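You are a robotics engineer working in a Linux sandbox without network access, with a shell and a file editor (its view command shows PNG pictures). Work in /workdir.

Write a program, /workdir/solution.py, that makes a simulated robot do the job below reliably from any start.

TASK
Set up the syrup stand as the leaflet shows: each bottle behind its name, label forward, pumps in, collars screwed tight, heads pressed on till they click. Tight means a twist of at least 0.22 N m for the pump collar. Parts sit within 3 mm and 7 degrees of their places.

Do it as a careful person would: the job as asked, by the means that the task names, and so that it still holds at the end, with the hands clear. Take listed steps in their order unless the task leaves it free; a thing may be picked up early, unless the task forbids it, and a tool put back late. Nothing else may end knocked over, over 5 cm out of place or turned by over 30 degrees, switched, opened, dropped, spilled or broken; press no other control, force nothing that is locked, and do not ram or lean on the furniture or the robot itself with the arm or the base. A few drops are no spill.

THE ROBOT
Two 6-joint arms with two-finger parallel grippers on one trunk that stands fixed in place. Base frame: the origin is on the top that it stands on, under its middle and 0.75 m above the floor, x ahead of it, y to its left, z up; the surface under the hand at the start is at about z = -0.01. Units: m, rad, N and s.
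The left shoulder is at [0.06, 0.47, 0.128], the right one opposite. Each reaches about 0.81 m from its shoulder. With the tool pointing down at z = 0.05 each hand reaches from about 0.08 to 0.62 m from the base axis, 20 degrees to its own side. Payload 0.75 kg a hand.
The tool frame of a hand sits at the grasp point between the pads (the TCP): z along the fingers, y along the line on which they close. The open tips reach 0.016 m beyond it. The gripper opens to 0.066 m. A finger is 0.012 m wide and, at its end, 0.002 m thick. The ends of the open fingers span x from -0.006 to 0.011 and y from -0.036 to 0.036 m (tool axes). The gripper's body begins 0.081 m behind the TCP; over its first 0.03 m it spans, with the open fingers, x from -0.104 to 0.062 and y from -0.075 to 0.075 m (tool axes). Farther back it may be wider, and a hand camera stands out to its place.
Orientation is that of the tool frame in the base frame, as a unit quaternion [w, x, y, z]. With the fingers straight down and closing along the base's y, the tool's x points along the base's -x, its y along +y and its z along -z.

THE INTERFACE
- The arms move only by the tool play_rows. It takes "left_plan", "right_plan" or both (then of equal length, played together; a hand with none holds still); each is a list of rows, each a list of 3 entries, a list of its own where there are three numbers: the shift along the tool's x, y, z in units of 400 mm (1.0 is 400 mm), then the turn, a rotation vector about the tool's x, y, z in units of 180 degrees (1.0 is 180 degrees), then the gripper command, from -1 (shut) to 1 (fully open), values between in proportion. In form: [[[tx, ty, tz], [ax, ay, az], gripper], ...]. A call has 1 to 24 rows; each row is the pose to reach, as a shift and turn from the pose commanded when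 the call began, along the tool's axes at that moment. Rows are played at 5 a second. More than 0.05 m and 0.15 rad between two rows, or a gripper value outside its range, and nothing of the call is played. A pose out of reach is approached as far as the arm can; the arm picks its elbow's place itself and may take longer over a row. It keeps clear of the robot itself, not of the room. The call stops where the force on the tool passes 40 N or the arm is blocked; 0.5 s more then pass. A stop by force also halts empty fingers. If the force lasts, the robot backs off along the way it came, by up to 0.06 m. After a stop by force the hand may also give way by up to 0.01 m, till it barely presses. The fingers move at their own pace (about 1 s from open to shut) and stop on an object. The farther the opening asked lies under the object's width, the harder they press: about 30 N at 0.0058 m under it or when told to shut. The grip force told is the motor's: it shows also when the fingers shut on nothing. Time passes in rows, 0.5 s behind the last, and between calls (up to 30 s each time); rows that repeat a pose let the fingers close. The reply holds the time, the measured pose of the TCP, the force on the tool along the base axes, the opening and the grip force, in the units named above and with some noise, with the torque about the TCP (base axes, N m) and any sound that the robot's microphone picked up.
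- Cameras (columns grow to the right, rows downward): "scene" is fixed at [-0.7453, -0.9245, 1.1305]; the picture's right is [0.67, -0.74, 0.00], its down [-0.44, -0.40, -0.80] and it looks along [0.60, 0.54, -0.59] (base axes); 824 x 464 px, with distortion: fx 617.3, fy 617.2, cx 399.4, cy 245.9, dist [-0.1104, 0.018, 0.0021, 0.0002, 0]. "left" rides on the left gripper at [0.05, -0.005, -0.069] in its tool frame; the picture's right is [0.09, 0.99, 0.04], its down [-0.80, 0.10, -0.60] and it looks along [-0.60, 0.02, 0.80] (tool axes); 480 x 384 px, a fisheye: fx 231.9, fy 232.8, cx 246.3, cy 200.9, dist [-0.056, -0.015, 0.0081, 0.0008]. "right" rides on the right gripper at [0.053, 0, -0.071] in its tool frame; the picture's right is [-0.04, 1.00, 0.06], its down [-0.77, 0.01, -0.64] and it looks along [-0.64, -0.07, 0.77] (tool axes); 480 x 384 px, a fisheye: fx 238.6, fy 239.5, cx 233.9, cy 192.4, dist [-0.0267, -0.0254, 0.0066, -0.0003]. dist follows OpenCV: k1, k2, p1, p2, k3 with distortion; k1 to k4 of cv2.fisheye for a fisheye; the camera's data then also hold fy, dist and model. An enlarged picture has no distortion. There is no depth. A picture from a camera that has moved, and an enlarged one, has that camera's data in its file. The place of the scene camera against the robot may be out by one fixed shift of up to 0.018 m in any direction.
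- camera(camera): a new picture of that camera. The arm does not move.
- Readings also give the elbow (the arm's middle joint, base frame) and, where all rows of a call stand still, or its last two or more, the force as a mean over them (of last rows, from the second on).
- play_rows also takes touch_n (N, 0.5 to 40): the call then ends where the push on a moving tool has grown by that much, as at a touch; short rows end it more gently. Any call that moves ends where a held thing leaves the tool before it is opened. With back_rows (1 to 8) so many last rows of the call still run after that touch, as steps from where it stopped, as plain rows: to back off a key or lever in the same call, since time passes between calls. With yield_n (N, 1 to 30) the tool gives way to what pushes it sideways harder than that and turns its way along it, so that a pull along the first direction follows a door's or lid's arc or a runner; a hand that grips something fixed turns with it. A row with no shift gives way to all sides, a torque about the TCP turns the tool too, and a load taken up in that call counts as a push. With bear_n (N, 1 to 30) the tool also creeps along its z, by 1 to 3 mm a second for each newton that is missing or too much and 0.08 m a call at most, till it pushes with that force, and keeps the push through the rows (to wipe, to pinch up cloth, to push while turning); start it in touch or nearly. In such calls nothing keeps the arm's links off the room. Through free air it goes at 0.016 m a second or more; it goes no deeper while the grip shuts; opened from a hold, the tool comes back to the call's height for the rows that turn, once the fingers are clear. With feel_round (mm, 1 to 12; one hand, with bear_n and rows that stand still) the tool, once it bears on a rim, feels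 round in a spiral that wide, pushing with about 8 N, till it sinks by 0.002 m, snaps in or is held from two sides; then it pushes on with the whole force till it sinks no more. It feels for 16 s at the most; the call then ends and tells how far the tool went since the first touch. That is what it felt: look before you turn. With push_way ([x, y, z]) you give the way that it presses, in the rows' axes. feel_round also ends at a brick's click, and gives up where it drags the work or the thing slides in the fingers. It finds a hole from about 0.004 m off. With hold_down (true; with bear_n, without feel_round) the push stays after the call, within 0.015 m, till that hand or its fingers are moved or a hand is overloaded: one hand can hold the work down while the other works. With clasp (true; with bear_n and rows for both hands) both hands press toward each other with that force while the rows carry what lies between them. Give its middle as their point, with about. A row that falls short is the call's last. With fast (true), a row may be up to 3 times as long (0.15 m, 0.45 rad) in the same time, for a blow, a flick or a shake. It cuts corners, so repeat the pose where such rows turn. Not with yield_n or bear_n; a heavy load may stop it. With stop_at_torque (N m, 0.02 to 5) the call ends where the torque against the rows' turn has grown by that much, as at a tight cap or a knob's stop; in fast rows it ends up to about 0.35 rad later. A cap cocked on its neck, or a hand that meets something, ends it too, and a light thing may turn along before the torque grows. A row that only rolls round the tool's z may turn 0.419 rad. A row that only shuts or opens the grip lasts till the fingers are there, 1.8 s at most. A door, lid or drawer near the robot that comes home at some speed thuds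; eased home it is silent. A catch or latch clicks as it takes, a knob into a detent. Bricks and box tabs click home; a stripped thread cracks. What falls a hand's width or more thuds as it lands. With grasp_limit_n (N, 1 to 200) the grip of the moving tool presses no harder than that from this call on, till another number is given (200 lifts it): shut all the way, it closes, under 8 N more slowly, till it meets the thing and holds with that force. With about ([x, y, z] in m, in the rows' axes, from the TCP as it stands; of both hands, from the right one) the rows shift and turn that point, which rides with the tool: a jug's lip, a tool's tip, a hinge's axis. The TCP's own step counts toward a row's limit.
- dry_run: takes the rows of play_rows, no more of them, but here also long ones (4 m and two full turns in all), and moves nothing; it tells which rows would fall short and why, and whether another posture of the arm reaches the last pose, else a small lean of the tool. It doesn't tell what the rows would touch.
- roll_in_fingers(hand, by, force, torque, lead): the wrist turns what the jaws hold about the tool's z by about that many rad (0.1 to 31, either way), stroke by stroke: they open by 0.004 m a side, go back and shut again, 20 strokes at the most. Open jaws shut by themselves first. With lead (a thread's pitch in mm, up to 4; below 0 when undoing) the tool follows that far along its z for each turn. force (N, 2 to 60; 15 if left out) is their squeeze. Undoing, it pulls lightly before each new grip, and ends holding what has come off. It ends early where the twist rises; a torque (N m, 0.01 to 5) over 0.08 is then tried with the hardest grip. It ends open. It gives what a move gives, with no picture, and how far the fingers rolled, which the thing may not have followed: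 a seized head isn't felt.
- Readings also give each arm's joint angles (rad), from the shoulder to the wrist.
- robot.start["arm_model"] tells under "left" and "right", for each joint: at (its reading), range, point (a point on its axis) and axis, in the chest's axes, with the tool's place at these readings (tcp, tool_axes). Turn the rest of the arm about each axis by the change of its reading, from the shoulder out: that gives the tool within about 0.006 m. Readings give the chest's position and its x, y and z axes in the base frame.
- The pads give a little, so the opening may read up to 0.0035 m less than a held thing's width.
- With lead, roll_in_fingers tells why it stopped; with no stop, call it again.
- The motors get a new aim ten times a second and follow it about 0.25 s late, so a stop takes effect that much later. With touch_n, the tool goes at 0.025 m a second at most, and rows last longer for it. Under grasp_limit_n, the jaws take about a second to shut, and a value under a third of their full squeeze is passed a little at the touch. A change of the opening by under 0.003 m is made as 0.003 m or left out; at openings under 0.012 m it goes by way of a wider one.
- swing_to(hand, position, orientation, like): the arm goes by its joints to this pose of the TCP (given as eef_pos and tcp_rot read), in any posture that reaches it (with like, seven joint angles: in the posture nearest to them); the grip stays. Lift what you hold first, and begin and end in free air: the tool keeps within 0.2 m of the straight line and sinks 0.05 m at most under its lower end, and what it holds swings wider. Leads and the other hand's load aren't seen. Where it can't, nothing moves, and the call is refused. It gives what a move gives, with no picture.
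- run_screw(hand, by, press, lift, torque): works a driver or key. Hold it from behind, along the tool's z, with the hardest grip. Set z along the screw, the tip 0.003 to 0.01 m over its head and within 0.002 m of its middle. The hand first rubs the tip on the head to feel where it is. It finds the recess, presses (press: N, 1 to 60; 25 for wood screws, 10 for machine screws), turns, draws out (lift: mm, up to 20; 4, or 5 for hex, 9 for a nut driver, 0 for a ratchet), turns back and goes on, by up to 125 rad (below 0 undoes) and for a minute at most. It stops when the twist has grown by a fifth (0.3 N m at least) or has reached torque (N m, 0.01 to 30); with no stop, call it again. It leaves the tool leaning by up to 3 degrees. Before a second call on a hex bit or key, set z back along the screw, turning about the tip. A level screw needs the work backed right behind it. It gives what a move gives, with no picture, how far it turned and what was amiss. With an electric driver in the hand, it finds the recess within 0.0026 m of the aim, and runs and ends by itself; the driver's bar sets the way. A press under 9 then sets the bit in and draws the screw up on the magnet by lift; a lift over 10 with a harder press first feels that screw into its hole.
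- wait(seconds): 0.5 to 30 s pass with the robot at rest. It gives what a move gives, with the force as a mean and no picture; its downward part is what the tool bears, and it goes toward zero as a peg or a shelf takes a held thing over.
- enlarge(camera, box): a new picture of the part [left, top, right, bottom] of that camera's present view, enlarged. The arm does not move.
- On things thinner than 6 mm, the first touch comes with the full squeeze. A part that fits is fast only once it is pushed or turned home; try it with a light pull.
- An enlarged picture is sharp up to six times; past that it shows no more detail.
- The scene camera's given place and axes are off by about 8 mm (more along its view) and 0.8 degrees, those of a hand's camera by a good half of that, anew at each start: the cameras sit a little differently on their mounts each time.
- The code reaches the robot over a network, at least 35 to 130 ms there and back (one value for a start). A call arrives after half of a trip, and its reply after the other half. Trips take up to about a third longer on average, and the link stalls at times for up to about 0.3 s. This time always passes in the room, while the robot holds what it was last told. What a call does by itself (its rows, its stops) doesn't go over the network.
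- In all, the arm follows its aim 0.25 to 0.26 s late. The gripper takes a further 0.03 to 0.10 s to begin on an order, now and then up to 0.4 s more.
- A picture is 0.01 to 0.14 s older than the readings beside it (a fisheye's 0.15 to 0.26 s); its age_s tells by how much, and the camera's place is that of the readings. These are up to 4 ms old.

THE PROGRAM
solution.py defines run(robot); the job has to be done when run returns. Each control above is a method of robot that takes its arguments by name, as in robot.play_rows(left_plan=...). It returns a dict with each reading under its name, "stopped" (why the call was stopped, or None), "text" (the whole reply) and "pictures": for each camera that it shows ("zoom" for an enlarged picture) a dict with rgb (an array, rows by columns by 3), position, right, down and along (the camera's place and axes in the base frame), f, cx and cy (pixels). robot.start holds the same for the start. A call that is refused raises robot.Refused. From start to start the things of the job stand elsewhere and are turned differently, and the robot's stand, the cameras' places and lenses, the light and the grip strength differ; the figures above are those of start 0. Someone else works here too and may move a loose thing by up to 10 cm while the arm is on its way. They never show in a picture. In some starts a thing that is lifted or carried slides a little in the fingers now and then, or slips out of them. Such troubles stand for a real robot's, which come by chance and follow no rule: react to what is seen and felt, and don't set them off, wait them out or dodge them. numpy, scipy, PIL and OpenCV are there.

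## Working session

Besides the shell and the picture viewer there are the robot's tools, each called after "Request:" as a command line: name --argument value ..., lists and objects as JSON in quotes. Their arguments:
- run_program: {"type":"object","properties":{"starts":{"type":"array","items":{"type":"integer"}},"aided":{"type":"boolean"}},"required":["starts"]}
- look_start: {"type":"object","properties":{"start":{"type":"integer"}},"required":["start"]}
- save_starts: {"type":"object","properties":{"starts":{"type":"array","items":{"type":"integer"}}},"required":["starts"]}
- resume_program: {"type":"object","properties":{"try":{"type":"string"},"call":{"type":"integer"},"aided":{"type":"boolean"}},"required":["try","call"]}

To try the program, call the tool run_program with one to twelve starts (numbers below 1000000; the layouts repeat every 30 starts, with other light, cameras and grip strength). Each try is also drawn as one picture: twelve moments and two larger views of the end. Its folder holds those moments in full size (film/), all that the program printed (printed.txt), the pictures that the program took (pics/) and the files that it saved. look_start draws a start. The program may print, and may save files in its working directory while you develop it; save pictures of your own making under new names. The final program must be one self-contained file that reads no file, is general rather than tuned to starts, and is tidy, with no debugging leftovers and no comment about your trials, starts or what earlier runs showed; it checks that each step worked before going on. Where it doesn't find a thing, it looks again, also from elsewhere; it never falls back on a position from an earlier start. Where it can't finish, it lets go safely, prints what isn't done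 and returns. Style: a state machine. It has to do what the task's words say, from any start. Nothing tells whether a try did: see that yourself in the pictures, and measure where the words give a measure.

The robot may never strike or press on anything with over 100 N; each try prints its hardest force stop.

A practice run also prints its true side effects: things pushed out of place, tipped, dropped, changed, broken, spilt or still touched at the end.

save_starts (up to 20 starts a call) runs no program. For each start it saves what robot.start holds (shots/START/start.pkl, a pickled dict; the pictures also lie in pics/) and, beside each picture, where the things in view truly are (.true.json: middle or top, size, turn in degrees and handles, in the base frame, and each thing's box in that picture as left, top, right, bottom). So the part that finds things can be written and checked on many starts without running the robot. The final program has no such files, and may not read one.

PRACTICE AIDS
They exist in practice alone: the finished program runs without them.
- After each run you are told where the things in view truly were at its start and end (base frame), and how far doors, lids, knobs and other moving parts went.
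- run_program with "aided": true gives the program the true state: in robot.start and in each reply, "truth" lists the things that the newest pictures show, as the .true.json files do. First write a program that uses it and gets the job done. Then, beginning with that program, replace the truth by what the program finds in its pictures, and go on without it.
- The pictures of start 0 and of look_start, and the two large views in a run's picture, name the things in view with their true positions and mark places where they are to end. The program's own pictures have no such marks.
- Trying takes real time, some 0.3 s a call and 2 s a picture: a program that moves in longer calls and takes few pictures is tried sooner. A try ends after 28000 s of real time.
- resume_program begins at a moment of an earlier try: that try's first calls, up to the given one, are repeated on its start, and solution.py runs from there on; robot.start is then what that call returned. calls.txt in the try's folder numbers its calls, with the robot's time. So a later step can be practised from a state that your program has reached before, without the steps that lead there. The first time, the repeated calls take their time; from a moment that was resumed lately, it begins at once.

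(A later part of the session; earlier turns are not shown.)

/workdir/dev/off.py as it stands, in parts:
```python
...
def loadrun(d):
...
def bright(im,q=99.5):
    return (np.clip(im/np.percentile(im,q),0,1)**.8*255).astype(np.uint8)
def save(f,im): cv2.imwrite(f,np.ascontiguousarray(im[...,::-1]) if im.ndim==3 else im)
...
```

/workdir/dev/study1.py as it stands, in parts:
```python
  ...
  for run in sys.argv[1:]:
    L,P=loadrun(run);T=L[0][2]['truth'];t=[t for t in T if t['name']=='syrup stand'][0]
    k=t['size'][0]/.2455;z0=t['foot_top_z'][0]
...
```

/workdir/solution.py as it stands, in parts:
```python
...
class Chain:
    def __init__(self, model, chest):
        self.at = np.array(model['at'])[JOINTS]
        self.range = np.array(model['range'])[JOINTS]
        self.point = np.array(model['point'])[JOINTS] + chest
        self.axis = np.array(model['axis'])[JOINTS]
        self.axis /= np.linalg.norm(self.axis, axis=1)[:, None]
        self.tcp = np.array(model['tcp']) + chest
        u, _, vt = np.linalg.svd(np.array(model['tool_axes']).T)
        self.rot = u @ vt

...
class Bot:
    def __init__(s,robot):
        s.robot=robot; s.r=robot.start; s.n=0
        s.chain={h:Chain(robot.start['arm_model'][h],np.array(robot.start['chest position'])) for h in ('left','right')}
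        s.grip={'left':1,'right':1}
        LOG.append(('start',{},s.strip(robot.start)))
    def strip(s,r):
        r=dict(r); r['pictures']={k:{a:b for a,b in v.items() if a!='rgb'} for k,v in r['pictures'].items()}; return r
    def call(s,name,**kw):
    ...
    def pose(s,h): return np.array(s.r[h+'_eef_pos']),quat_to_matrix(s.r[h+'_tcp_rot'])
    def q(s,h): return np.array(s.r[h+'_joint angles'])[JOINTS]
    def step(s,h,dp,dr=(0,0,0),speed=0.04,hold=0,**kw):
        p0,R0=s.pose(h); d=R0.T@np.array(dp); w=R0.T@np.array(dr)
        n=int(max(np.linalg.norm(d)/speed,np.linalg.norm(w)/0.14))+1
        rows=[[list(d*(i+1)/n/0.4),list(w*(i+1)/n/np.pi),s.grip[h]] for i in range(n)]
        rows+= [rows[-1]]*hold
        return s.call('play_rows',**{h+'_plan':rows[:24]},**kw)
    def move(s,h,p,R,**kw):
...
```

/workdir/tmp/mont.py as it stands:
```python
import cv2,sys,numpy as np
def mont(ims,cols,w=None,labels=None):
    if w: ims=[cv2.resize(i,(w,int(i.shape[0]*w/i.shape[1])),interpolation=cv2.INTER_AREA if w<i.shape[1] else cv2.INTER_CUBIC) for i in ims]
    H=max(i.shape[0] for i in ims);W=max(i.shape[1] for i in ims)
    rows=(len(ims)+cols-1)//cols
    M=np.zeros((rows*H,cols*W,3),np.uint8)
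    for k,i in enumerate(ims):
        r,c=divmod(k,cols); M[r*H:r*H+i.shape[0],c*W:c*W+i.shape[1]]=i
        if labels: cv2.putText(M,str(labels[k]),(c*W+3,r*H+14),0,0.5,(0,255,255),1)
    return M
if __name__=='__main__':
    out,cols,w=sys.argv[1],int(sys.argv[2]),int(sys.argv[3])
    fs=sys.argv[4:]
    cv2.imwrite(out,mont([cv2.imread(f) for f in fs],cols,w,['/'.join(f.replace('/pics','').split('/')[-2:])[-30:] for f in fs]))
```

```bash
mkdir -p /workdir/src && cd /workdir
cat > src/1_geometry.py <<'E'
import itertools

import cv2
import numpy as np
from scipy.ndimage import gaussian_filter1d
from scipy.optimize import least_squares
from scipy.spatial.transform import Rotation

# ------------------------------------------------------------------ geometry

MM = 0.001
DEG = np.pi / 180
EX, EY, EZ = np.eye(3)
DOWN = np.diag([-1.0, 1.0, -1.0])
norm = np.linalg.norm


class Trouble(Exception):
    """A step did not go as it should."""


def unit(v):
    return v / (norm(v, axis=-1, keepdims=True) + 1e-12)


def wrap(angle):
    return (angle + np.pi) % (2 * np.pi) - np.pi


def heading(v):
    return np.arctan2(v[1], v[0])


def level(angle):
    """The level unit vector of a heading."""
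    return np.array([np.cos(angle), np.sin(angle), 0.0])


def rotm(vector):
    return cv2.Rodrigues(np.asarray(vector, float))[0]


def rotv(matrix):
    return Rotation.from_matrix(matrix).as_rotvec()


def rz(angle):
    return rotm(EZ * angle)


class Pose:
    """A rigid frame: its origin p and its axes R (as columns)."""

    def __init__(self, p=(0, 0, 0), R=None):
        self.p = np.array(p, float)
        self.R = np.eye(3) if R is None else R

    def __matmul__(self, other):
        return Pose(self.p + self.R @ other.p, self.R @ other.R)

    def __call__(self, points):
        return np.asarray(points, float) @ self.R.T + self.p

    def inv(self):
        return Pose(-self.R.T @ self.p, self.R.T)

    def moved(self, shift, turn=(0, 0, 0)):
        """Shifted along, and turned in place about, the outer axes."""
        return Pose(self.p + shift, rotm(turn) @ self.R)

    def raised(self, height):
        return Pose(self.p + height * EZ, self.R)

    def to(self, other):
        """The shift and turn (six numbers) that lead to the other pose."""
        return np.r_[other.p - self.p, rotv(other.R @ self.R.T)]

    def upright(self):
        return Pose(self.p, rz(self.yaw))

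    @property
    def yaw(self):
        return np.arctan2(self.R[1, 0] - self.R[0, 1], self.R[0, 0] + self.R[1, 1])

    @property
    def tilt(self):
        return np.arccos(np.clip(self.R[2, 2], -1, 1))


def tool_rot(yaw, pitch=0.0, bank=0.0):
    """Tool axes: the camera faces yaw; the fingers lean that way by pitch and to the left by bank."""
    return rz(yaw) @ rotm([bank, -pitch, 0.0]) @ DOWN


def tool_angles(R):
    yaw = Pose(R=R @ DOWN).yaw
    lean = rotv(rz(-yaw) @ R @ DOWN)
    return np.array([yaw, -lean[1], lean[0]])


E
cat > src/2_arm.py <<'E'
# ---------------------------------------------------------------------- arms

JOINTS = [0, 1, 3, 4, 5, 6]
JOINT_AXES = [EZ, EY, EY, EX, EY, EX]
FLANGE = np.array([[0.0, 0, 1], [0, 1, 0], [-1, 0, 0]])
FULL_GAP = 0.066
# By how much a joint's aim has to lead it before it moves down or up; learnt further while moving.
FRICTION_BAND = np.array([[-2, -20, -3, -2, -18, -2], [2, 0, 13, 2, -11, 5]]) * 1e-3
# What is calibrated of an arm: joint offsets, sag of three joints, shift and turn of the camera.
ARM_ERROR_SPREAD = np.r_[np.array([2, 1, 1, 4, 4, 4]) * DEG, [0.6 * DEG] * 3, [5 * MM] * 3, [0.35 * DEG] * 3]


class Link:
    """The connection to the robot, with its latest readings."""

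    def __init__(self, robot):
        self.robot = robot
        self.readings = robot.start

    def call(self, control, **arguments):
        try:
            reply = getattr(self.robot, control)(**arguments)
        except self.robot.Refused as refusal:
            raise Trouble(f"{control} was refused: {refusal}") from None
        if "time_s" in reply:
            self.readings = reply
        return reply


def camera_pose(picture):
    axes = np.array([picture["right"], picture["down"], picture["along"]]).T
    return Pose(picture["position"], Rotation.from_matrix(axes).as_matrix())


class Arm:
    """One arm. Poses given to and by it are true poses: the calibrated errors are taken off here."""

    def __init__(self, link, name):
        self.link, self.name = link, name
        start = link.robot.start
        model, chest = start["arm_model"][name], np.array(start["chest position"])
        points = np.array(model["point"]) + chest
        tool = Pose(model["tcp"] + chest, Rotation.from_matrix(np.array(model["tool_axes"]).T).as_matrix())
        self.shoulder = points[1]
        self.side = np.sign(self.shoulder[1])
        self.lengths = [0, norm(points[3] - points[1]), norm(points[5] - points[3]), 0, 0, norm(tool.p - points[5])]
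        q = self.inverse(tool)
        self.signs = np.sign((self.chain(q)[2] * np.array(model["axis"])[JOINTS]).sum(1))
        self.zero = q - self.signs * np.array(model["at"])[JOINTS]
        self.limits = np.sort(self.zero + self.signs * np.array(model["range"])[JOINTS].T, axis=0)
        self.told_mount = tool.inv() @ camera_pose(start["pictures"][name])
        self.errors = np.zeros(len(ARM_ERROR_SPREAD))
        self.band = FRICTION_BAND.copy()
        self.aim = self.forward(q + self.band.mean(0))
        self.opening = FULL_GAP

    # kinematics

    def chain(self, q):
        """The tool's pose, and a point and the axis of each joint."""
        p, R, points, axes = self.shoulder, np.eye(3), [], []
        for angle, axis, length in zip(q, JOINT_AXES, self.lengths):
            points.append(p)
            axes.append(R @ axis)
            R = R @ rotm(axis * angle)
            p = p + length * R[:, 0]
        return Pose(p, R @ FLANGE), np.array(points), np.array(axes)

    def forward(self, q):
        return self.chain(q)[0]

    def inverse(self, pose):
        """Joint angles with the elbow up; the elbow is straight where the pose is too far."""
        upper, fore = self.lengths[1:3]
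        wrist = pose.p - self.lengths[5] * pose.R[:, 2] - self.shoulder
        elbow = np.arccos(np.clip((wrist @ wrist - upper**2 - fore**2) / (2 * upper * fore), -1, 1))
        waist = heading(wrist)
        lift = -np.arctan2(wrist[2], norm(wrist[:2])) - np.arctan2(fore * np.sin(elbow), upper + fore * np.cos(elbow))
        W = (rz(waist) @ rotm(EY * (lift + elbow))).T @ pose.R @ FLANGE.T
        return np.array([waist, lift, elbow, np.arctan2(W[1, 0], -W[2, 0]),
                         np.arccos(np.clip(W[0, 0], -1, 1)), np.arctan2(W[0, 1], W[0, 2])])

    def jacobian(self, q, point):
        _, points, axes = self.chain(q)
        return np.vstack([np.cross(axes, point - points).T, axes.T])

    def ease(self, pose):
        """How far (rad) the pose is from a joint's limit, a straight elbow or a straight wrist."""
        q = self.inverse(pose)
        read = q - self.errors[:6]
        return min((read - self.limits[0]).min() - 0.06, (self.limits[1] - read).min() - 0.06,
                   q[2] - 0.42, q[4] - 0.4, 1.4 - abs(q[3]))

    def joint_error(self, q, errors):
        slope = np.cos(np.cumsum(q[1:3]))
        hand = np.cos(q[4]) * slope[1] - np.sin(q[4]) * np.cos(q[3]) * np.sin(q[1] + q[2])
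        shoulder, elbow, wrist = errors[6:9] * [0.7 * slope[0] + 0.45 * slope[1] + 0.1 * hand, slope[1] + 0.2 * hand, hand]
        return errors[:6] + [0, shoulder, elbow, 0, wrist, 0]

    def mount(self, errors=None):
        """The camera's true pose in the tool frame."""
        errors = self.errors if errors is None else errors
        return self.told_mount.moved(errors[9:12], errors[12:15])

    def true_camera(self, told, errors=None):
        errors = self.errors if errors is None else errors
        q = self.inverse(told @ self.told_mount.inv())
        return self.forward(q + self.joint_error(q, errors)) @ self.mount(errors)

    # readings

    def reading(self, what):
        return np.array(self.link.readings[f"{self.name}_{what}"], float)

    def joints(self):
        """The joint readings, refined by the finer reading of the tool's place."""
        q = self.zero + self.signs * self.reading("joint angles")[JOINTS]
        told = Pose(self.reading("eef_pos"), Rotation.from_quat(np.roll(self.reading("tcp_rot"), -1)).as_matrix())
        weight = np.repeat([6.0, 0.6], 3)
        J = self.jacobian(q, told.p) * weight[:, None]
        return q + np.linalg.solve(J.T @ J + np.eye(6), J.T @ (self.forward(q).to(told) * weight))

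    def pose(self):
        q = self.joints()
        return self.forward(q + self.joint_error(q, self.errors))

    def gap(self):
        return float(self.reading("finger_gap"))

    # motion

    def send(self, aims, **options):
        """Plays motor aims (poses) as rows. Gives why the robot stopped, or None."""
        poses = []
        for aim in aims:
            last = poses[-1] if poses else self.aim
            step = last.to(aim)
            count = int(max(norm(step[:3]) / 0.048, norm(step[3:]) / 0.145)) + 1
            poses += [last.moved(*np.split(step * (i + 1) / count, 2)) for i in range(count)]
        grip = float(np.clip(2 * self.opening / FULL_GAP - 1, -1, 1))
        for first in range(0, len(poses), 24):
            steps = [self.aim.inv() @ pose for pose in poses[first:first + 24]]
            rows = [[(step.p / 0.4).tolist(), (rotv(step.R) / np.pi).tolist(), grip] for step in steps]
            reply = self.link.call("play_rows", **{f"{self.name}_plan": rows}, **options)
            self.aim = self.aim @ steps[-1]
            self.aim.R = Rotation.from_matrix(self.aim.R).as_matrix()
            if reply["stopped"]:
                self.anchor()
                return reply["stopped"]
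        return None

    def anchor(self):
        """Takes the aim to be where the arm is, after the robot has changed it by itself."""
        self.band = FRICTION_BAND.copy()
        self.aim = self.forward(self.joints() + self.band.mean(0))

    def drive(self, path, free=True, **options):
        """Leads the joints along a path of readings, with the aim ahead by their friction."""
        last = self.joints()
        middle, half = self.band.mean(0), np.maximum(np.diff(self.band, axis=0)[0] / 2, 1e-4)
        push = np.clip((self.inverse(self.aim) - last - middle) / half, -1, 1)
        aims = []
        for q in path:
            push = np.clip(push + (q - last) / 0.0012, -1, 1)
            aims.append(self.forward(q + middle + half * push))
            last = q
        stopped = self.send(aims, **options)
        if free and not stopped:
            self.learn_friction(push)
        return stopped

    def learn_friction(self, push):
        lead = self.inverse(self.aim) - self.joints()
        low = np.where(push <= -1, lead, np.minimum(self.band[0], lead))
        high = np.where(push >= 1, lead, np.maximum(self.band[1], lead))
        usual = FRICTION_BAND[1] - FRICTION_BAND[0]
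        width = np.clip(high - low, 0.3 * usual, 1.8 * usual)
        self.band = np.where(push > 0, [high - width, high], [low, low + width])

    def readings_for(self, pose):
        q = self.inverse(pose)
        return q - self.joint_error(q, self.errors)

    def follow(self, poses, **options):
        return self.drive([self.readings_for(pose) for pose in poses], **options)

    def between(self, start, end, pace=0.03):
        """Poses that ease along a straight line, turning the wrist the way that it can go."""
        angles = []
        for pose in (start, end):
            a = tool_angles(pose.R)
            q = self.inverse(pose)
            a[0] = q[0] - q[5] + wrap(a[0] - q[0] + q[5])
            angles.append(a)
        count = int(1.5 * max(norm(end.p - start.p) / pace, norm(angles[1] - angles[0]) / 0.14)) + 2
        shares = (1 - np.cos(np.pi * np.arange(1, count + 1) / count)) / 2
        return [Pose(start.p + s * (end.p - start.p), tool_rot(*(angles[0] + s * (angles[1] - angles[0]))))
                for s in shares]

    def move(self, *stations, pace=0.03):
        """Goes through free air by way of the stations."""
        poses = [self.pose()]
        for station in stations:
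            poses += self.between(poses[-1], station, pace)
        stopped = self.follow(poses[1:])
        if stopped:
            raise Trouble(f"the {self.name} arm was stopped: {stopped}")
        if norm(self.pose().p - poses[-1].p) > 0.03:
            self.anchor()
            raise Trouble(f"the {self.name} arm fell short")

    def settle(self, goal, point=(0, 0, 0), within=0.4 * MM, tries=8):
        """Brings a point of the tool to its place at the goal, above all sideways."""
        weight = 1 / np.array([0.2 * MM, 0.2 * MM, 0.8 * MM, 0.3 * DEG, 0.3 * DEG, 0.3 * DEG])
        effort = 1 / np.array([0.02, 0.01, 0.015, 0.02, 0.02, 0.03])
        for _ in range(tries):
            pose, q = self.pose(), self.joints()
            error = np.r_[goal(point) - pose(point), pose.to(goal)[3:]]
            if norm(error[:2]) < within and abs(error[2]) < within + 0.8 * MM and norm(error[3:]) < 0.7 * DEG:
                return
            J = self.jacobian(q, pose(point)) * weight[:, None]
            step = np.linalg.solve(J.T @ J + np.diag(effort**2), J.T @ (error * weight))
            self.drive([q + share * step for share in (0.5, 0.85, 1.0)])

    def grip(self, opening, **options):
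        """Moves the fingers to an opening (m); 0 shuts them with all their force."""
        self.opening = opening
        return self.send([self.aim] * 3, **options)


E
cat > src/3_vision.py <<'E'
# -------------------------------------------------------------------- seeing


def sample(image, pixels):
    """The image's values at an array of pixel places; zero outside of it."""
    shape = pixels.shape[:-1]
    flat = pixels.reshape(-1, 2).astype(np.float32)
    grid = np.vstack([flat, np.zeros((-len(flat) % 256 or 256, 2), np.float32)]).reshape(-1, 256, 2)
    values = cv2.remap(image, grid, None, cv2.INTER_LINEAR)
    return values.reshape(-1, *image.shape[2:])[:len(flat)].reshape(shape + image.shape[2:])


def project(lens, points):
    """Pixel places of points that are given in the camera's frame."""
    x, y, z = np.moveaxis(points, -1, 0)
    if lens.get("model") == "fisheye":
        radius = np.hypot(x, y) + 1e-12
        angle = np.minimum(np.arctan2(radius, z), 1.5)
        scale = angle * np.polyval(np.r_[lens["dist"][::-1], 1], angle**2) / radius
    else:
        scale = 1 / np.maximum(z, 1e-3)
    return np.stack([lens["cx"] + lens["f"] * scale * x, lens["cy"] + lens.get("fy", lens["f"]) * scale * y], -1)


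class View:
    """A picture from a hand's camera, with the camera's true pose."""

    def __init__(self, arm, picture):
        self.arm, self.lens = arm, picture
        self.told = camera_pose(picture)
        self.camera = arm.true_camera(self.told)
        self.rgb = np.asarray(picture["rgb"], np.float32)
        self.free = np.ones(self.rgb.shape[:2], np.float32)
        if picture.get("model") == "fisheye":
            v, u = np.indices(self.free.shape)
            self.free[np.hypot(u - picture["cx"], v - picture["cy"]) > 0.98 * picture["f"]] = 0
        for piece in finger_pieces(arm.gap()):
            self.hide((self.camera @ arm.mount().inv())(piece))

    def pixels(self, points):
        return project(self.lens, self.camera.inv()(points))

    def hide(self, corners):
        """Takes what a convex body covers out of use."""
        points = (corners[:, None] + corners[None]).reshape(-1, 3) / 2
        pixels = np.clip(self.pixels(points), -8000, 8000).astype(np.int32)
        cv2.fillConvexPoly(self.free, cv2.convexHull(pixels), 0)

    def shows(self, pixels):
        return sample(self.free, pixels) > 0.99

    def density(self, point):
        """Pixels to the metre at a point."""
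        return self.lens["f"] / norm(point - self.camera.p)

    def balanced(self):
        """The picture in shares of the table's colour."""
        pixels = self.rgb[::3, ::3][self.free[::3, ::3] > 0]
        pixels = pixels[pixels.min(1) >= np.percentile(pixels.min(1), 45)]
        return cv2.GaussianBlur(self.rgb, (0, 0), 0.7) / (np.median(pixels, axis=0) + 1)

    def across(self, edges):
        """Pixel places of edge samples and the directions across them, from the inner side out."""
        at = self.pixels(edges[:, :3])
        along = self.pixels(edges[:, :3] + 1e-4 * edges[:, 3:6]) - at
        out = self.pixels(edges[:, :3] + 1e-4 * edges[:, 6:9]) - at
        normal = unit(along[:, ::-1] * [-1, 1])
        return at, normal * np.where((normal * out).sum(1) < 0, -1, 1)[:, None]

    def find_edges(self, edges, reach):
        """Looks across each sample for its change of colour. Gives places, directions, seen, found."""
        at, normal = self.across(edges)
        offsets = np.arange(-np.ceil(reach) - 3, np.ceil(reach) + 3.1, 0.5)
        line = at[:, None] + offsets[None, :, None] * normal[:, None]
        colours = sample(self.rgb, line)
        for side in (-1.2, 1.2):
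            colours += sample(self.rgb, line + side * (normal[:, ::-1] * [-1, 1])[:, None])
        slope = 2 * gaussian_filter1d(colours, 1.8, axis=1, order=1) / (gaussian_filter1d(colours, 8, axis=1) + 24)
        strength = edge_strength(slope, edges[:, None, 9:12])
        usable = cv2.erode(self.shows(line).astype(np.uint8), np.ones((1, 11), np.uint8), borderValue=0) > 0
        best = (strength * usable * np.exp(-0.5 * (offsets / reach) ** 2))[:, 1:-1].argmax(1) + 1
        row = np.arange(len(edges))
        before, peak, after = (strength[row, best + i] for i in (-1, 0, 1))
        offset = offsets[best] + 0.25 * np.clip((before - after) / np.minimum(before - 2 * peak + after, -1e-9), -2, 2)
        seen = usable[:, len(offsets) // 2]
        found = seen & usable[row, best] & (peak > np.maximum(0.05 * norm(edges[:, 9:12], axis=1), 0.012))
        return at + offset[:, None] * normal, normal, seen, found

    def edge_score(self, edges, shifts, blur):
        """How well the edges match the picture under each of the shifts."""
        logs = cv2.GaussianBlur(np.log(self.rgb + 8), (0, 0), blur)
        free = cv2.erode(self.free, np.ones((int(2 * blur) | 1,) * 2))[..., None]
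        at, normal = self.across(edges)
        places = self.pixels(edges[:, None, :3] + shifts[None])
        slope = sum(sample(cv2.Sobel(logs, -1, 1 - i, i) * free, places) * normal[:, i, None, None] for i in (0, 1))
        full = np.maximum(norm(edges[:, None, 9:12], axis=2), 0.2) * 1.6 / blur
        return np.clip(edge_strength(slope, edges[:, None, 9:12]) / full, -1, 1).sum(0)


def edge_strength(slope, step):
    """The slope's part along the expected step of colour; all of it where none is expected."""
    return np.where(step.any(-1), (slope * unit(step)).sum(-1), 0.8 * norm(slope, axis=-1))


def placed_edges(outline, pose, scale, view):
    """The edges of an outline that face the camera, in the base frame."""
    edges = outline(pose.inv()(view.camera.p) / scale)
    return np.hstack([pose(scale * edges[:, :3]), edges[:, 3:6] @ pose.R.T, edges[:, 6:9] @ pose.R.T, edges[:, 9:]])


def search(outline, scale, views, pose, reach, turns=(0.0,), axes=(EX, EY), steps=10):
    """The best pose on a grid of shifts along two axes and of turns about the thing's own z."""
    line = np.linspace(-reach, reach, 2 * steps + 1)
    shifts = np.array([a * axes[0] + b * axes[1] for a in line for b in line if np.hypot(a, b) <= reach * 1.05])
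    best = (-np.inf, pose)
    for turn in turns:
        turned = pose @ Pose(R=rz(turn))
        score = sum(view.edge_score(placed_edges(outline, turned, scale, view), shifts,
                                    max(1.2, 0.6 * view.density(pose.p) * reach / steps)) for view in views)
        if score.max() > best[0]:
            best = (score.max(), turned.moved(shifts[score.argmax()]))
    return best[1]


class Fit:
    """Lays an outline on the edges in some views.

    spread: how far the six numbers of the pose may stray from the guess. Results: pose, match (the
    share of the visible outline that lies on edges), support (their count) and information.
    """

    def __init__(self, outline, scale, views, guess, spread, reach=3 * MM):
        self.pose = guess
        prior = np.diag(1 / np.square(spread))
        for share in (1, 0.7, 0.45, 0.3, 0.2, 0.2):
            marks = []
            for view in views:
                edges = placed_edges(outline, self.pose, scale, view)
                pixels = max(2.5, share * reach * view.density(self.pose.p))
                at, normal, seen, found = view.find_edges(edges, pixels)
                marks.append((view, self.pose.inv()(edges[found, :3]), at[found], normal[found], pixels, seen.sum()))
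            for _ in range(3):
                miss, J, tolerance = (np.concatenate(part) for part in zip(*(self.misses(*m[:5]) for m in marks)))
                weight = 1 / (tolerance**2 + miss**2) / (1 + (miss / (3 * tolerance)) ** 2)
                self.information = J.T @ (J * weight[:, None])
                step = np.linalg.solve(self.information + prior, J.T @ (miss * weight) + prior @ self.pose.to(guess))
                self.pose = self.pose.moved(step[:3], step[3:])
        self.support = int((abs(miss) < 1.8 * tolerance).sum())
        self.match = self.support / max(sum(mark[5] for mark in marks), 30)

    def misses(self, view, points, at, normal, pixels):
        points = self.pose(points)
        here = view.pixels(points)
        slope = np.stack([((view.pixels(points + 1e-5 * axis) - here) * normal).sum(1) / 1e-5 for axis in np.eye(3)], 1)
        J = np.hstack([slope, np.cross(points - self.pose.p, slope)])
        return ((at - here) * normal).sum(1), J, np.full(len(points), pixels / 4)


def soft(value, start, end):
    """A ramp from 0 at start to 1 at end."""
    return np.clip((value - start) / (end - start), 0, 1).astype(np.float32)


def hues(balanced):
    """How much each pixel looks like each flavour's colour, and like black."""
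    red, green, blue = np.moveaxis(np.log(balanced + 0.06), -1, 0)
    return {"vanilla": soft(green - blue, 0.25, 0.5) * soft(red - green, -0.25, -0.1) * soft(red - green, 0.5, 0.35)
            * soft(green - blue - (red - green), 0.05, 0.25),
            "cherry": soft(red - green, 0.3, 0.6) * soft(green - blue, 0.3, 0.15),
            "mint": soft(green - red, 0.18, 0.45) * soft(green - blue, 0.05, 0.2),
            "black": soft(balanced.max(-1), 0.55, 0.38)}


class Chart:
    """A level grid over the table, on which views are laid."""

    def __init__(self, low, high, cell):
        self.low, self.cell = np.array(low, float), cell
        self.xy = np.stack(np.meshgrid(*(np.arange(a, b, cell) for a, b in zip(low, high)), indexing="ij"), -1)

    def pixels(self, view, height):
        return view.pixels(np.dstack([self.xy, np.full(self.xy.shape[:2], height)]))

    def place(self, row, column):
        return self.low + self.cell * np.array([row, column])


E
cat > src/4_shapes.py <<'E'
# -------------------------------------------------------------------- shapes
# Sizes are those of a set of scale 1; the scale is measured. An edge sample is a row of twelve
# numbers: its place, its direction, the way out of the face, and the step of colour met that way.

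FLAVOURS = ("vanilla", "cherry", "mint")
PAINT = {"table": (1, 1, 1), "wood": (0.52, 0.38, 0.28), "pocket": (0.2, 0.17, 0.15),
         "vanilla": (1.17, 1.0, 0.25), "cherry": (0.9, 0.23, 0.23), "mint": (0.27, 0.8, 0.47)}
STAND_HEIGHT = 0.031
STAND_TOP = (0.2395, 0.0973)
PITCH = 0.078
POCKET_SIDE, POCKET_Y = 0.0513, 0.0087
PLATE, PLATE_Y = (0.0628, 0.0212), -0.0339


def colour_step(inner, outer):
    return np.log(np.add(PAINT[outer], 0.1)) - np.log(np.add(PAINT[inner], 0.1))


def stroke(start, end, count, out, step):
    start, end = np.array(start, float), np.array(end, float)
    shares = np.linspace(0.1, 0.9, count)[:, None]
    return np.hstack([start + shares * (end - start), np.tile(np.r_[unit(end - start), out, step], (count, 1))])


def frame(middle, size, step, spacing=0.005, axes=(EX, EY)):
    """The four sides of a rectangle."""
    sides = []
    for i, sign in itertools.product((0, 1), (-1, 1)):
        centre, half = middle + sign * axes[i] * size[i] / 2, axes[1 - i] * size[1 - i] / 2
        sides.append(stroke(centre - half, centre + half, max(2, int(size[1 - i] / spacing)), sign * axes[i], step))
    return np.vstack(sides)


def stand_outline(order):
    """The stand's top: its origin is the middle of it, and the name plates lie toward -y."""
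    inner = []
    for slot, flavour in enumerate(order):
        x = (slot - 1) * PITCH
        inner.append(frame(np.array([x, POCKET_Y, 0]), (POCKET_SIDE,) * 2, colour_step("pocket", "wood")))
        inner.append(frame(np.array([x, PLATE_Y, 0]), PLATE, colour_step(flavour, "wood"), 0.004))
    rim = frame(np.zeros(3), STAND_TOP, colour_step("wood", "table"), 0.006)

    def outline(eye):
        return np.vstack(inner + [rim[((eye - rim[:, :3]) * rim[:, 6:9]).sum(1) < -0.12 * eye[2]]])
    return outline


def finger_pieces(gap):
    return []


def spot_stand(view):
    """Rough poses of the stand, each with its order of names, from three plates in a row."""
    chart = Chart((0.05, -0.45), (0.7, 0.45), 2 * MM)
    pixels = chart.pixels(view, 0.026)
    maps = hues(sample(view.balanced(), pixels))
    blobs = []
    for flavour in FLAVOURS:
        mask = cv2.morphologyEx(((maps[flavour] > 0.5) & view.shows(pixels)).astype(np.uint8), cv2.MORPH_CLOSE, np.ones((5, 5)))
        _, _, stats, middles = cv2.connectedComponentsWithStats(mask)
        blobs.append([(flavour, np.r_[chart.place(*middle[::-1]), 0.026])
                      for stat, middle in zip(stats[1:], middles[1:]) if 90 < stat[4] < 600])
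    for triple in itertools.product(*blobs):
        order, (left, middle, right) = zip(*sorted(triple, key=lambda blob: -blob[1][1]))
        size = norm(right - left) / (2 * PITCH)
        if 0.7 < size < 1.35 and norm((left + right) / 2 - middle) < 0.015:
            R = rz(heading(right - left))
            yield Pose((left + middle + right) / 3 - PLATE_Y * R[:, 1], R), order


E
cat > dev/hooks.py <<'E'

import pickle, time
LOG=[]
_OUT=open('out.txt','w')
np.set_printoptions(precision=2,suppress=True,linewidth=200)
def pr(*a): print(f'[{len(LOG)-1}]',*a,file=_OUT,flush=True)
def _strip(r):
    r=dict(r); r['pictures']={k:{a:b for a,b in v.items() if a!='rgb'} for k,v in r['pictures'].items()}; return r
_init,_call=Link.__init__,Link.call
def _i(self,robot): _init(self,robot); LOG.append(('start',{},_strip(robot.start)))
def _c(self,control,**kw):
    r=_call(self,control,**kw); LOG.append((control,kw,_strip(r)))
    extra=[l for l in r['text'].split('\n') if not l.startswith(('left_','right_','time_s','chest','right joints','left joints','taken')) and 'times; it has' not in l]
    if extra or r['stopped']: pr('  TEXT',control,r['stopped'],extra)
    return r
Link.__init__,Link.call=_i,_c
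def savelog(): pickle.dump(LOG,open('log.pkl','wb'))
E
cat > dev/exp3.py <<'E'
def look(arm): return View(arm,arm.link.call('camera',camera=arm.name)['pictures'][arm.name])
def zoom(arm,points,margin=6):
    lens=arm.link.robot.start['pictures'][arm.name]
    px=project(lens,(arm.pose()@arm.mount()).inv()(points)); h,w=lens['rgb'].shape[:2]
    lo=np.clip(px.min(0)-margin,0,[w-30,h-30]);hi=np.clip(px.max(0)+margin,lo+30,[w,h])
    return View(arm,arm.link.call('enlarge',camera=arm.name,box=[int(v) for v in (*lo,*hi)])['pictures']['zoom'])
def corners(p,size): return np.array(p)+np.array(list(itertools.product((-.5,.5),repeat=3)))*size
def park(arm): arm.move(Pose([.3,.43*arm.side,.27],tool_rot(0)),pace=.045)
def solve(arms,shots,stand,scale):
    n=len(ARM_ERROR_SPREAD)
    def res(x):
        st=Pose(x[:3],rz(x[3]));E={a:x[5+i*n:5+(i+1)*n] for i,a in enumerate(arms)}
        o=[E[a]/ARM_ERROR_SPREAD for a in arms]+[[(x[4]-1)/.03,(x[2]-STAND_HEIGHT*x[4]+.005)/.006]]
        for arm,told,seen,W in shots:
            cam=arm.true_camera(told,E[arm]); o.append(W@(cam@Pose(seen.p*x[4],seen.R)).to(st))
        return np.concatenate(o)
    s=least_squares(res,np.concatenate([stand.p,[stand.yaw,scale]]+[a.errors for a in arms]),x_scale=.01,loss='soft_l1',f_scale=2,max_nfev=12)
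    for i,a in enumerate(arms): a.errors=s.x[5+i*n:5+(i+1)*n]
    return Pose(s.x[:3],rz(s.x[3])),s.x[4],s
def calib_poses(arm,stand,count):
    rng=np.random.default_rng(0);C=[]
    az=heading(stand.p-arm.shoulder)
    for _ in range(3000):
        lean=az+rng.uniform(-.6,1.1)*arm.side
        R=rotm(np.cross(level(lean),EZ)*rng.uniform(0,.9))@tool_rot(az+rng.uniform(-2.6,2.6))
        pose=Pose(stand.p-R@[rng.uniform(-.06,-.02),0,rng.uniform(.17,.33)],R)
        if pose.p[2]>.2 and arm.ease(pose)>.08 and min(norm(pose.p[:2]),norm(pose([0,0,-.15])[:2]))>.2: C.append((arm.inverse(pose),pose))
    Q=np.array([c[0] for c in C]);Q=Q/Q.std(0);pick=[0]
    while len(pick)<count: pick.append(norm(Q[:,None]-Q[pick],axis=2).min(1).argmax())
    return [C[i][1] for i in sorted(pick,key=lambda i:Q[i,5])]
def calibrate(link,arms,count=12):
    shots=[];stand=None;scale=1.
    for a in arms: park(a)
    for arm in arms:
        arm.move(Pose([.3,.08*arm.side,.26],rotm(np.cross(level(-arm.side),EZ)*.3)@tool_rot(0)),pace=.045)
        v=look(arm)
        def fitit(v,g,order,reach):
            ol=stand_outline(order)
            g=search(ol,scale,[v],g,reach,turns=np.array([-4,0,4])*DEG)
            f=Fit(ol,scale,[v],g,[.03]*3+[.1]*3,reach=8*MM)
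            return Fit(ol,scale,[v],f.pose,[.03]*3+[.1]*3,reach=3*MM)
        def add(v,f):
            s=v.camera.inv()@f.pose; cov=np.linalg.inv(f.information)*.5+np.diag(np.square([.2*MM]*3+[.04*DEG]*3))
            shots.append((arm,v.told,Pose(s.p/scale,s.R),np.linalg.cholesky(np.linalg.inv(cov)).T))
        f,order=max([(fitit(v,g,o,.012),o) for g,o in spot_stand(v)],key=lambda t:t[0].support)
        pr(order,f.match,f.support,f.pose.p*1e3)
        add(v,f);stand,scale,_=solve(arms,shots,stand or f.pose,scale)
        for pose in calib_poses(arm,stand,count):
            arm.move(pose,pace=.045);arm.send([arm.aim]*2)
            v=zoom(arm,stand(corners([0,0,0],[.25,.11,0])))
            f=fitit(v,stand,order,.025)
            pr(arm.name,round(f.match,2),f.support,stand.to(f.pose)*np.repeat([1e3,1/DEG],3),'got',arm.pose().to(pose)*np.repeat([1e3,1/DEG],3))
            if f.match>.5: add(v,f);stand,scale,s=solve(arms,shots,stand,scale)
        park(arm)
    pr(stand.p*1e3,stand.yaw/DEG,scale,s.cost,np.sqrt(np.diag(np.linalg.inv(s.jac.T@s.jac)))[:20]*1e3)
    for a in arms: pr(a.errors[:9]/DEG,a.errors[9:12]*1e3,a.errors[12:]/DEG)
    pickle.dump(dict(errors={a.name:a.errors for a in arms},stand=(stand.p,stand.R),scale=scale,shots=[(a.name,t.p,t.R,s.p,s.R,W) for a,t,s,W in shots]),open('calib.pkl','wb'))
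    return stand,scale
def run(robot):
    link=Link(robot);arms=[Arm(link,h) for h in('left','right')];L,Rr=arms
    try:
        stand,k=calibrate(link,arms)
        T=robot.start['truth'];get=lambda n:[t for t in T if n in t['name']]
        pr(get('syrup stand'))
        def around(arm,c,size,views):
            az=heading(np.array(c)-arm.shoulder)
            for da,tilt,dist in views:
                R=tool_rot(az+da,tilt);pose=Pose(c-R@[0,0,dist],R)
                if arm.ease(pose)<0: pr('skip');continue
                arm.move(pose);n=len(LOG);arm.settle(pose);pr('settle',len(LOG)-n,arm.pose().to(pose)*np.repeat([1e3,1/DEG],3),(arm.band*1e3).round(0).tolist())
                for cc,ss in size: zoom(arm,corners(np.add(c,cc),ss))
        b=min(get('bottle'),key=lambda t:t['centre'][0]);c=np.array(b['centre'])
        around(L,c,[(0,[.06,.06,.12]),([0,0,.045],[.04,.04,.03])],[(0,0,.14),(.3,.5,.15),(0,.9,.19),(.6,.9,.19)])
        park(L)
        c=np.array(get('syrup pump')[1]['centre'])
        Rr.move(Pose([c[0],c[1],.25],tool_rot(0)))
        around(Rr,c,[(0,[.18,.12,.16]),(0,[.03,.03,.15]),([0,0,.052],[.03,.03,.045])],[(0,0,.14),(-1.5,.5,.15),(-1.8,.9,.2),(.5,.7,.17),(.9,1.,.2)])
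        park(Rr)
        L.move(Pose([.27,.06,.22],tool_rot(0,0,-1.)));
        for yaw in(0,):
            R=tool_rot(1.2,.6);Rr.move(Pose([.22,-.16,.27],R))
        for roll in (0,.8,1.57,2.3,-.8,-1.57):
            pose=Pose([.29,.07,.22],tool_rot(-1.1+roll));L.move(pose);L.settle(pose)
            zoom(Rr,pose(corners([0,0,-.06],[.16,.16,.17])))
        L.grip(.025);zoom(Rr,pose(corners([0,0,-.06],[.16,.16,.17])));look(L);pr(L.gap())
        L.grip(0);zoom(Rr,pose(corners([0,0,-.06],[.16,.16,.17])));look(L);pr(L.gap())
    finally: savelog()
E
cat src/[1-4]*.py dev/hooks.py dev/exp3.py > solution.py
```

```text
(no output)
```

Request:
run_program --starts '[16]' --aided true

```text
start 16: the program ran to its end; ended at 321 s after 216 calls; force stops 0; side effects: none; picture: runs/008_start16/film.png
truly, at the start (base frame, m): vanilla syrup bottle middle [0.303, 0.315, 0.058], turned 87.0 degrees; syrup pump middle [0.343, -0.26, 0.084], turned -66.0 degrees; cherry syrup bottle middle [0.385, 0.211, 0.058], turned -93.0 degrees; syrup pump middle [0.394, -0.275, 0.084], turned 157.0 degrees; mint syrup bottle middle [0.199, 0.146, 0.058], turned -70.0 degrees; syrup pump middle [0.445, -0.291, 0.084], turned 65.0 degrees; pump collar middle [0.187, -0.148, 0.007], turned 57.0 degrees; pump head middle [0.317, -0.042, 0.01], turned 89.0 degrees; pump collar middle [0.282, 0.077, 0.007], turned -80.0 degrees; pump head middle [0.243, -0.058, 0.01], turned -65.0 degrees; pump collar middle [0.282, 0.003, 0.007], turned -102.0 degrees; pump head middle [0.29, 0.149, 0.01], turned -28.0 degrees; pump holder middle [0.394, -0.275, 0.057], turned -17.0 degrees; syrup stand middle [0.417, 0.025, 0.015], turned -91.0 degrees; syrup stand leaflet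 middle [0.607, 0.166, 0.132], turned -89.0 degrees; wooden hopper lid middle [0.318, 0.423, 0.009], turned -54.0 degrees
truly, at the end (base frame, m): vanilla syrup bottle middle [0.303, 0.315, 0.058], turned 87.0 degrees; syrup pump middle [0.343, -0.26, 0.084], turned -66.0 degrees; cherry syrup bottle middle [0.385, 0.211, 0.058], turned -93.0 degrees; syrup pump middle [0.394, -0.275, 0.084], turned 157.0 degrees; mint syrup bottle middle [0.199, 0.146, 0.058], turned -70.0 degrees; syrup pump middle [0.445, -0.291, 0.084], turned 65.0 degrees; pump collar middle [0.187, -0.148, 0.007], turned 57.0 degrees; pump head middle [0.317, -0.042, 0.01], turned 89.0 degrees; pump collar middle [0.282, 0.077, 0.007], turned -80.0 degrees; pump head middle [0.243, -0.058, 0.01], turned -65.0 degrees; pump collar middle [0.282, 0.003, 0.007], turned -102.0 degrees; pump head middle [0.29, 0.149, 0.01], turned -28.0 degrees; syrup stand middle [0.417, 0.025, 0.015], turned -91.0 degrees; pump holder middle [0.394, -0.275, 0.057], turned -17.0 degrees; syrup stand leaflet middle [0.607, 0.166, 0.132], turned -89.0 degrees; wooden hopper lid middle [0.318, 0.423, 0.009], turned -54.0 degrees
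```

```bash
cd /workdir && cat $(find runs/008* -name out.txt)
```

```text
[4] ('vanilla', 'cherry', 'mint') 0.9517684887459807 296 [434.27  17.92  37.11]
[7] left 1.0 311 [  1.56 -11.93   6.07  -0.42  -4.78  -1.07] got [-0.06 -0.49  1.92 -0.11 -0.2   0.55]
[10] left 0.87 270 [  4.13  10.39 -15.07   0.77  -3.33   1.65] got [-0.27  0.97 -0.09  0.14 -0.21 -0.4 ]
[13] left 0.94 277 [-2.4   0.36  0.1   1.08 -0.19  0.64] got [ 2.84 -1.97  0.68  0.15 -0.79  0.44]
[16] left 1.0 295 [-0.23  0.45  0.52  0.22 -0.22  0.1 ] got [-0.21 -3.41 -1.59 -0.24  0.2  -0.58]
[19] left 0.99 293 [-0.32  0.27  0.26  0.47 -0.18  0.1 ] got [-2.67 -1.86  3.46 -0.72 -0.96 -0.84]
[22] left 1.0 295 [ 0.17  1.1  -0.12  0.12 -0.02  0.06] got [-0.69  5.31  6.61 -0.35 -0.26  0.45]
[25] left 1.0 295 [ 0.31  0.36  0.6   0.13  0.27 -0.04] got [ 3.64 -1.39 -3.91 -0.11  0.01  0.59]
[28] left 0.95 279 [ 0.27  1.16 -0.39  0.21  0.12  0.12] got [ 0.19 -2.88  2.38 -0.58 -0.47 -1.35]
[31] left 0.97 286 [-0.53  0.08  0.95  0.05 -0.13 -0.04] got [ 2.07  0.26  4.17  0.24 -1.24  1.51]
[34] left 0.89 311 [-0.34  0.16 -0.26 -0.09 -0.49 -0.05] got [ 0.42  3.72  0.69 -0.03 -0.14  0.39]
[37] left 0.91 268 [ 0.08 -0.02  0.48  0.18  0.02 -0.03] got [-1.19 -2.43 -2.41  0.33  0.27 -1.08]
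[40] left 0.97 286 [ 0.24  0.07 -0.14  0.29  0.09 -0.04] got [-1.59 -1.37 -0.4  -0.06  0.45 -0.14]
[44] ('vanilla', 'cherry', 'mint') 0.9932203389830508 293 [430.75  29.91  28.67]
[48] right 0.62 184 [18.03  4.54 16.58 -0.83 -2.78  0.79] got [ 3.62  1.3   2.4   0.27 -0.44  0.19]
[51] right 1.0 310 [ 4.02 24.44  9.98  0.48 -2.28  0.07] got [ 1.29 -2.04  1.59 -0.16 -0.45 -1.01]
[54] right 0.9 300 [ 2.89 14.2  -0.71 -0.6  -0.16 -0.26] got [-0.93  0.68  5.5   0.86 -0.42 -0.17]
[57] right 1.0 295 [-0.04  3.08 -1.83 -0.06  0.27  0.04] got [ 1.43  0.14 -5.24 -0.72  0.02 -0.38]
[60] right 0.99 291 [-0.89  1.17  0.84  0.05 -0.64 -0.38] got [ 2.75  2.9   0.16  0.78 -0.08  0.36]
[63] right 0.87 291 [-2.48  2.   -0.84 -0.05 -0.02 -0.16] got [-2.05 -0.66 -3.97 -1.19  0.37 -0.15]
[66] right 0.99 293 [ 0.48 -0.92  0.59 -0.05 -0.24 -0.37] got [ 0.25 -0.42  1.21  0.17 -0.63 -0.3 ]
[69] right 0.91 269 [ 0.07 -0.47  0.26 -0.05  0.03 -0.32] got [ 2.11 -1.08 -1.63 -0.68 -0.25 -0.58]
[72] right 0.98 288 [ 0.09  0.5   1.08 -0.47 -0.06 -0.03] got [-4.22 -0.89  6.07  1.35 -0.01  1.95]
[75] right 1.0 295 [-0.15  0.14  0.67 -0.24 -0.13 -0.05] got [-0.33  0.65  5.89  0.71 -0.78 -0.08]
[78] right 1.0 310 [ 0.07  1.18  0.12 -0.24  0.25 -0.02] got [ 1.87 -3.08  0.02 -0.26  0.3  -0.42]
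[81] right 1.0 311 [ 0.29  0.11 -0.21 -0.02  0.09 -0.01] got [ 2.61 -0.46  4.51  0.4  -0.48 -0.09]
[82] [411.64  23.58  33.86] -91.22467508243844 1.0097008471271438 358.9487927281856 [0.33 0.39 0.3  0.64 1.32 0.71 1.54 5.21 0.34 0.85 6.14 1.24 4.54 1.35 0.23 0.37 0.57 0.54 0.52 6.09]
[82] [ 1.68 -0.94  0.19 -5.31  1.34 -1.91  0.47  0.07 -0.47] [-3.62  4.78 -8.38] [ 0.3   0.23 -0.03]
[82] [-0.93 -1.07  0.53  2.85  1.66 -0.46  0.34 -0.19 -0.28] [ 2.1  -0.53 -5.35] [-0.01 -0.34 -0.  ]
[82] [{'name': 'syrup stand', 'centre': [0.417, 0.025, 0.015], 'size': [0.246, 0.102, 0.031], 'yaw': -91.0, 'tilt': 0, 'foot_top_z': [-0.001, 0.03]}, {'name': 'syrup stand leaflet', 'centre': [0.607, 0.166, 0.132], 'size': [0.42, 0.193, 0.265], 'yaw': -89.0, 'tilt': 0, 'foot_top_z': [-0.001, 0.265]}]
[91] settle 8 [-0.41 -0.33  0.54  0.04 -0.28 -0.12] [[0.0, -13.0, -5.0, 1.0, -16.0, -0.0], [3.0, 2.0, 8.0, 2.0, -13.0, 2.0]]
[102] settle 8 [-0.14  0.38 -0.54  0.09  0.17  0.22] [[5.0, -7.0, -1.0, 1.0, -22.0, 1.0], [9.0, 6.0, 13.0, 4.0, -17.0, 4.0]]
[108] settle 3 [ 0.28 -0.17 -0.42  0.22 -0.07 -0.13] [[16.0, -0.0, -1.0, -19.0, -27.0, 23.0], [18.0, 11.0, 13.0, -18.0, -17.0, 28.0]]
[119] settle 8 [ 0.17 -0.65  1.11 -0.19 -0.22 -0.27] [[2.0, -8.0, -3.0, 11.0, -15.0, -13.0], [9.0, 8.0, 11.0, 12.0, -9.0, -10.0]]
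[132] settle 8 [-0.59  1.09  0.55  0.01  0.21  0.29] [[-1.0, -22.0, -5.0, -3.0, -17.0, 4.0], [3.0, -1.0, 8.0, 0.0, -11.0, 7.0]]
[137] settle 1 [ 0.07 -0.19 -0.35 -0.11  0.19 -0.03] [[-1.0, -22.0, -2.0, -5.0, -17.0, 4.0], [3.0, 3.0, 6.0, 0.0, -7.0, 12.0]]
[140] skip
[144] settle 3 [ 0.31  0.18  0.16 -0.19  0.05 -0.11] [[3.0, -22.0, -4.0, 4.0, -19.0, -7.0], [10.0, 4.0, 7.0, 10.0, -10.0, 3.0]]
[149] settle 1 [ 0.35 -0.09 -0.59 -0.03  0.18 -0.2 ] [[-2.0, -22.0, -4.0, 5.0, -18.0, -14.0], [4.0, 2.0, 7.0, 12.0, -9.0, -5.0]]
[213] 0.0255
[216] 0.0
```

```bash
cd /workdir && python3 -c "
import sys; sys.path.insert(0,'dev')
from off import *
L,P=loadrun('runs/008_start16')
Q=[p for p in P if 82<p['n']<153];print([p['n'] for p in P])
save('tmp/a.png',mont([bright(p['rgb']) for p in Q],5,384,[p['n'] for p in Q]))
Q=[p for p in P if p['n']>=153 and p['zoom']]
save('tmp/b.png',mont([bright(p['rgb'],70) for p in Q],4,400,[p['n'] for p in Q]))
"; sed -i 's/^        stand,k=calibrate(link,arms)$/        stand,k=calibrate(link,arms,32); return/' dev/exp3.py; cat src/[1-4]*.py dev/hooks.py dev/exp3.py > solution.py
```

```text
[4, 7, 10, 13, 16, 19, 22, 25, 28, 31, 34, 37, 40, 44, 48, 51, 54, 57, 60, 63, 66, 69, 72, 75, 78, 81, 92, 93, 103, 104, 109, 110, 120, 121, 133, 134, 135, 138, 139, 140, 145, 146, 147, 150, 151, 152, 165, 175, 185, 189, 200, 210, 212, 213, 215, 216]
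```

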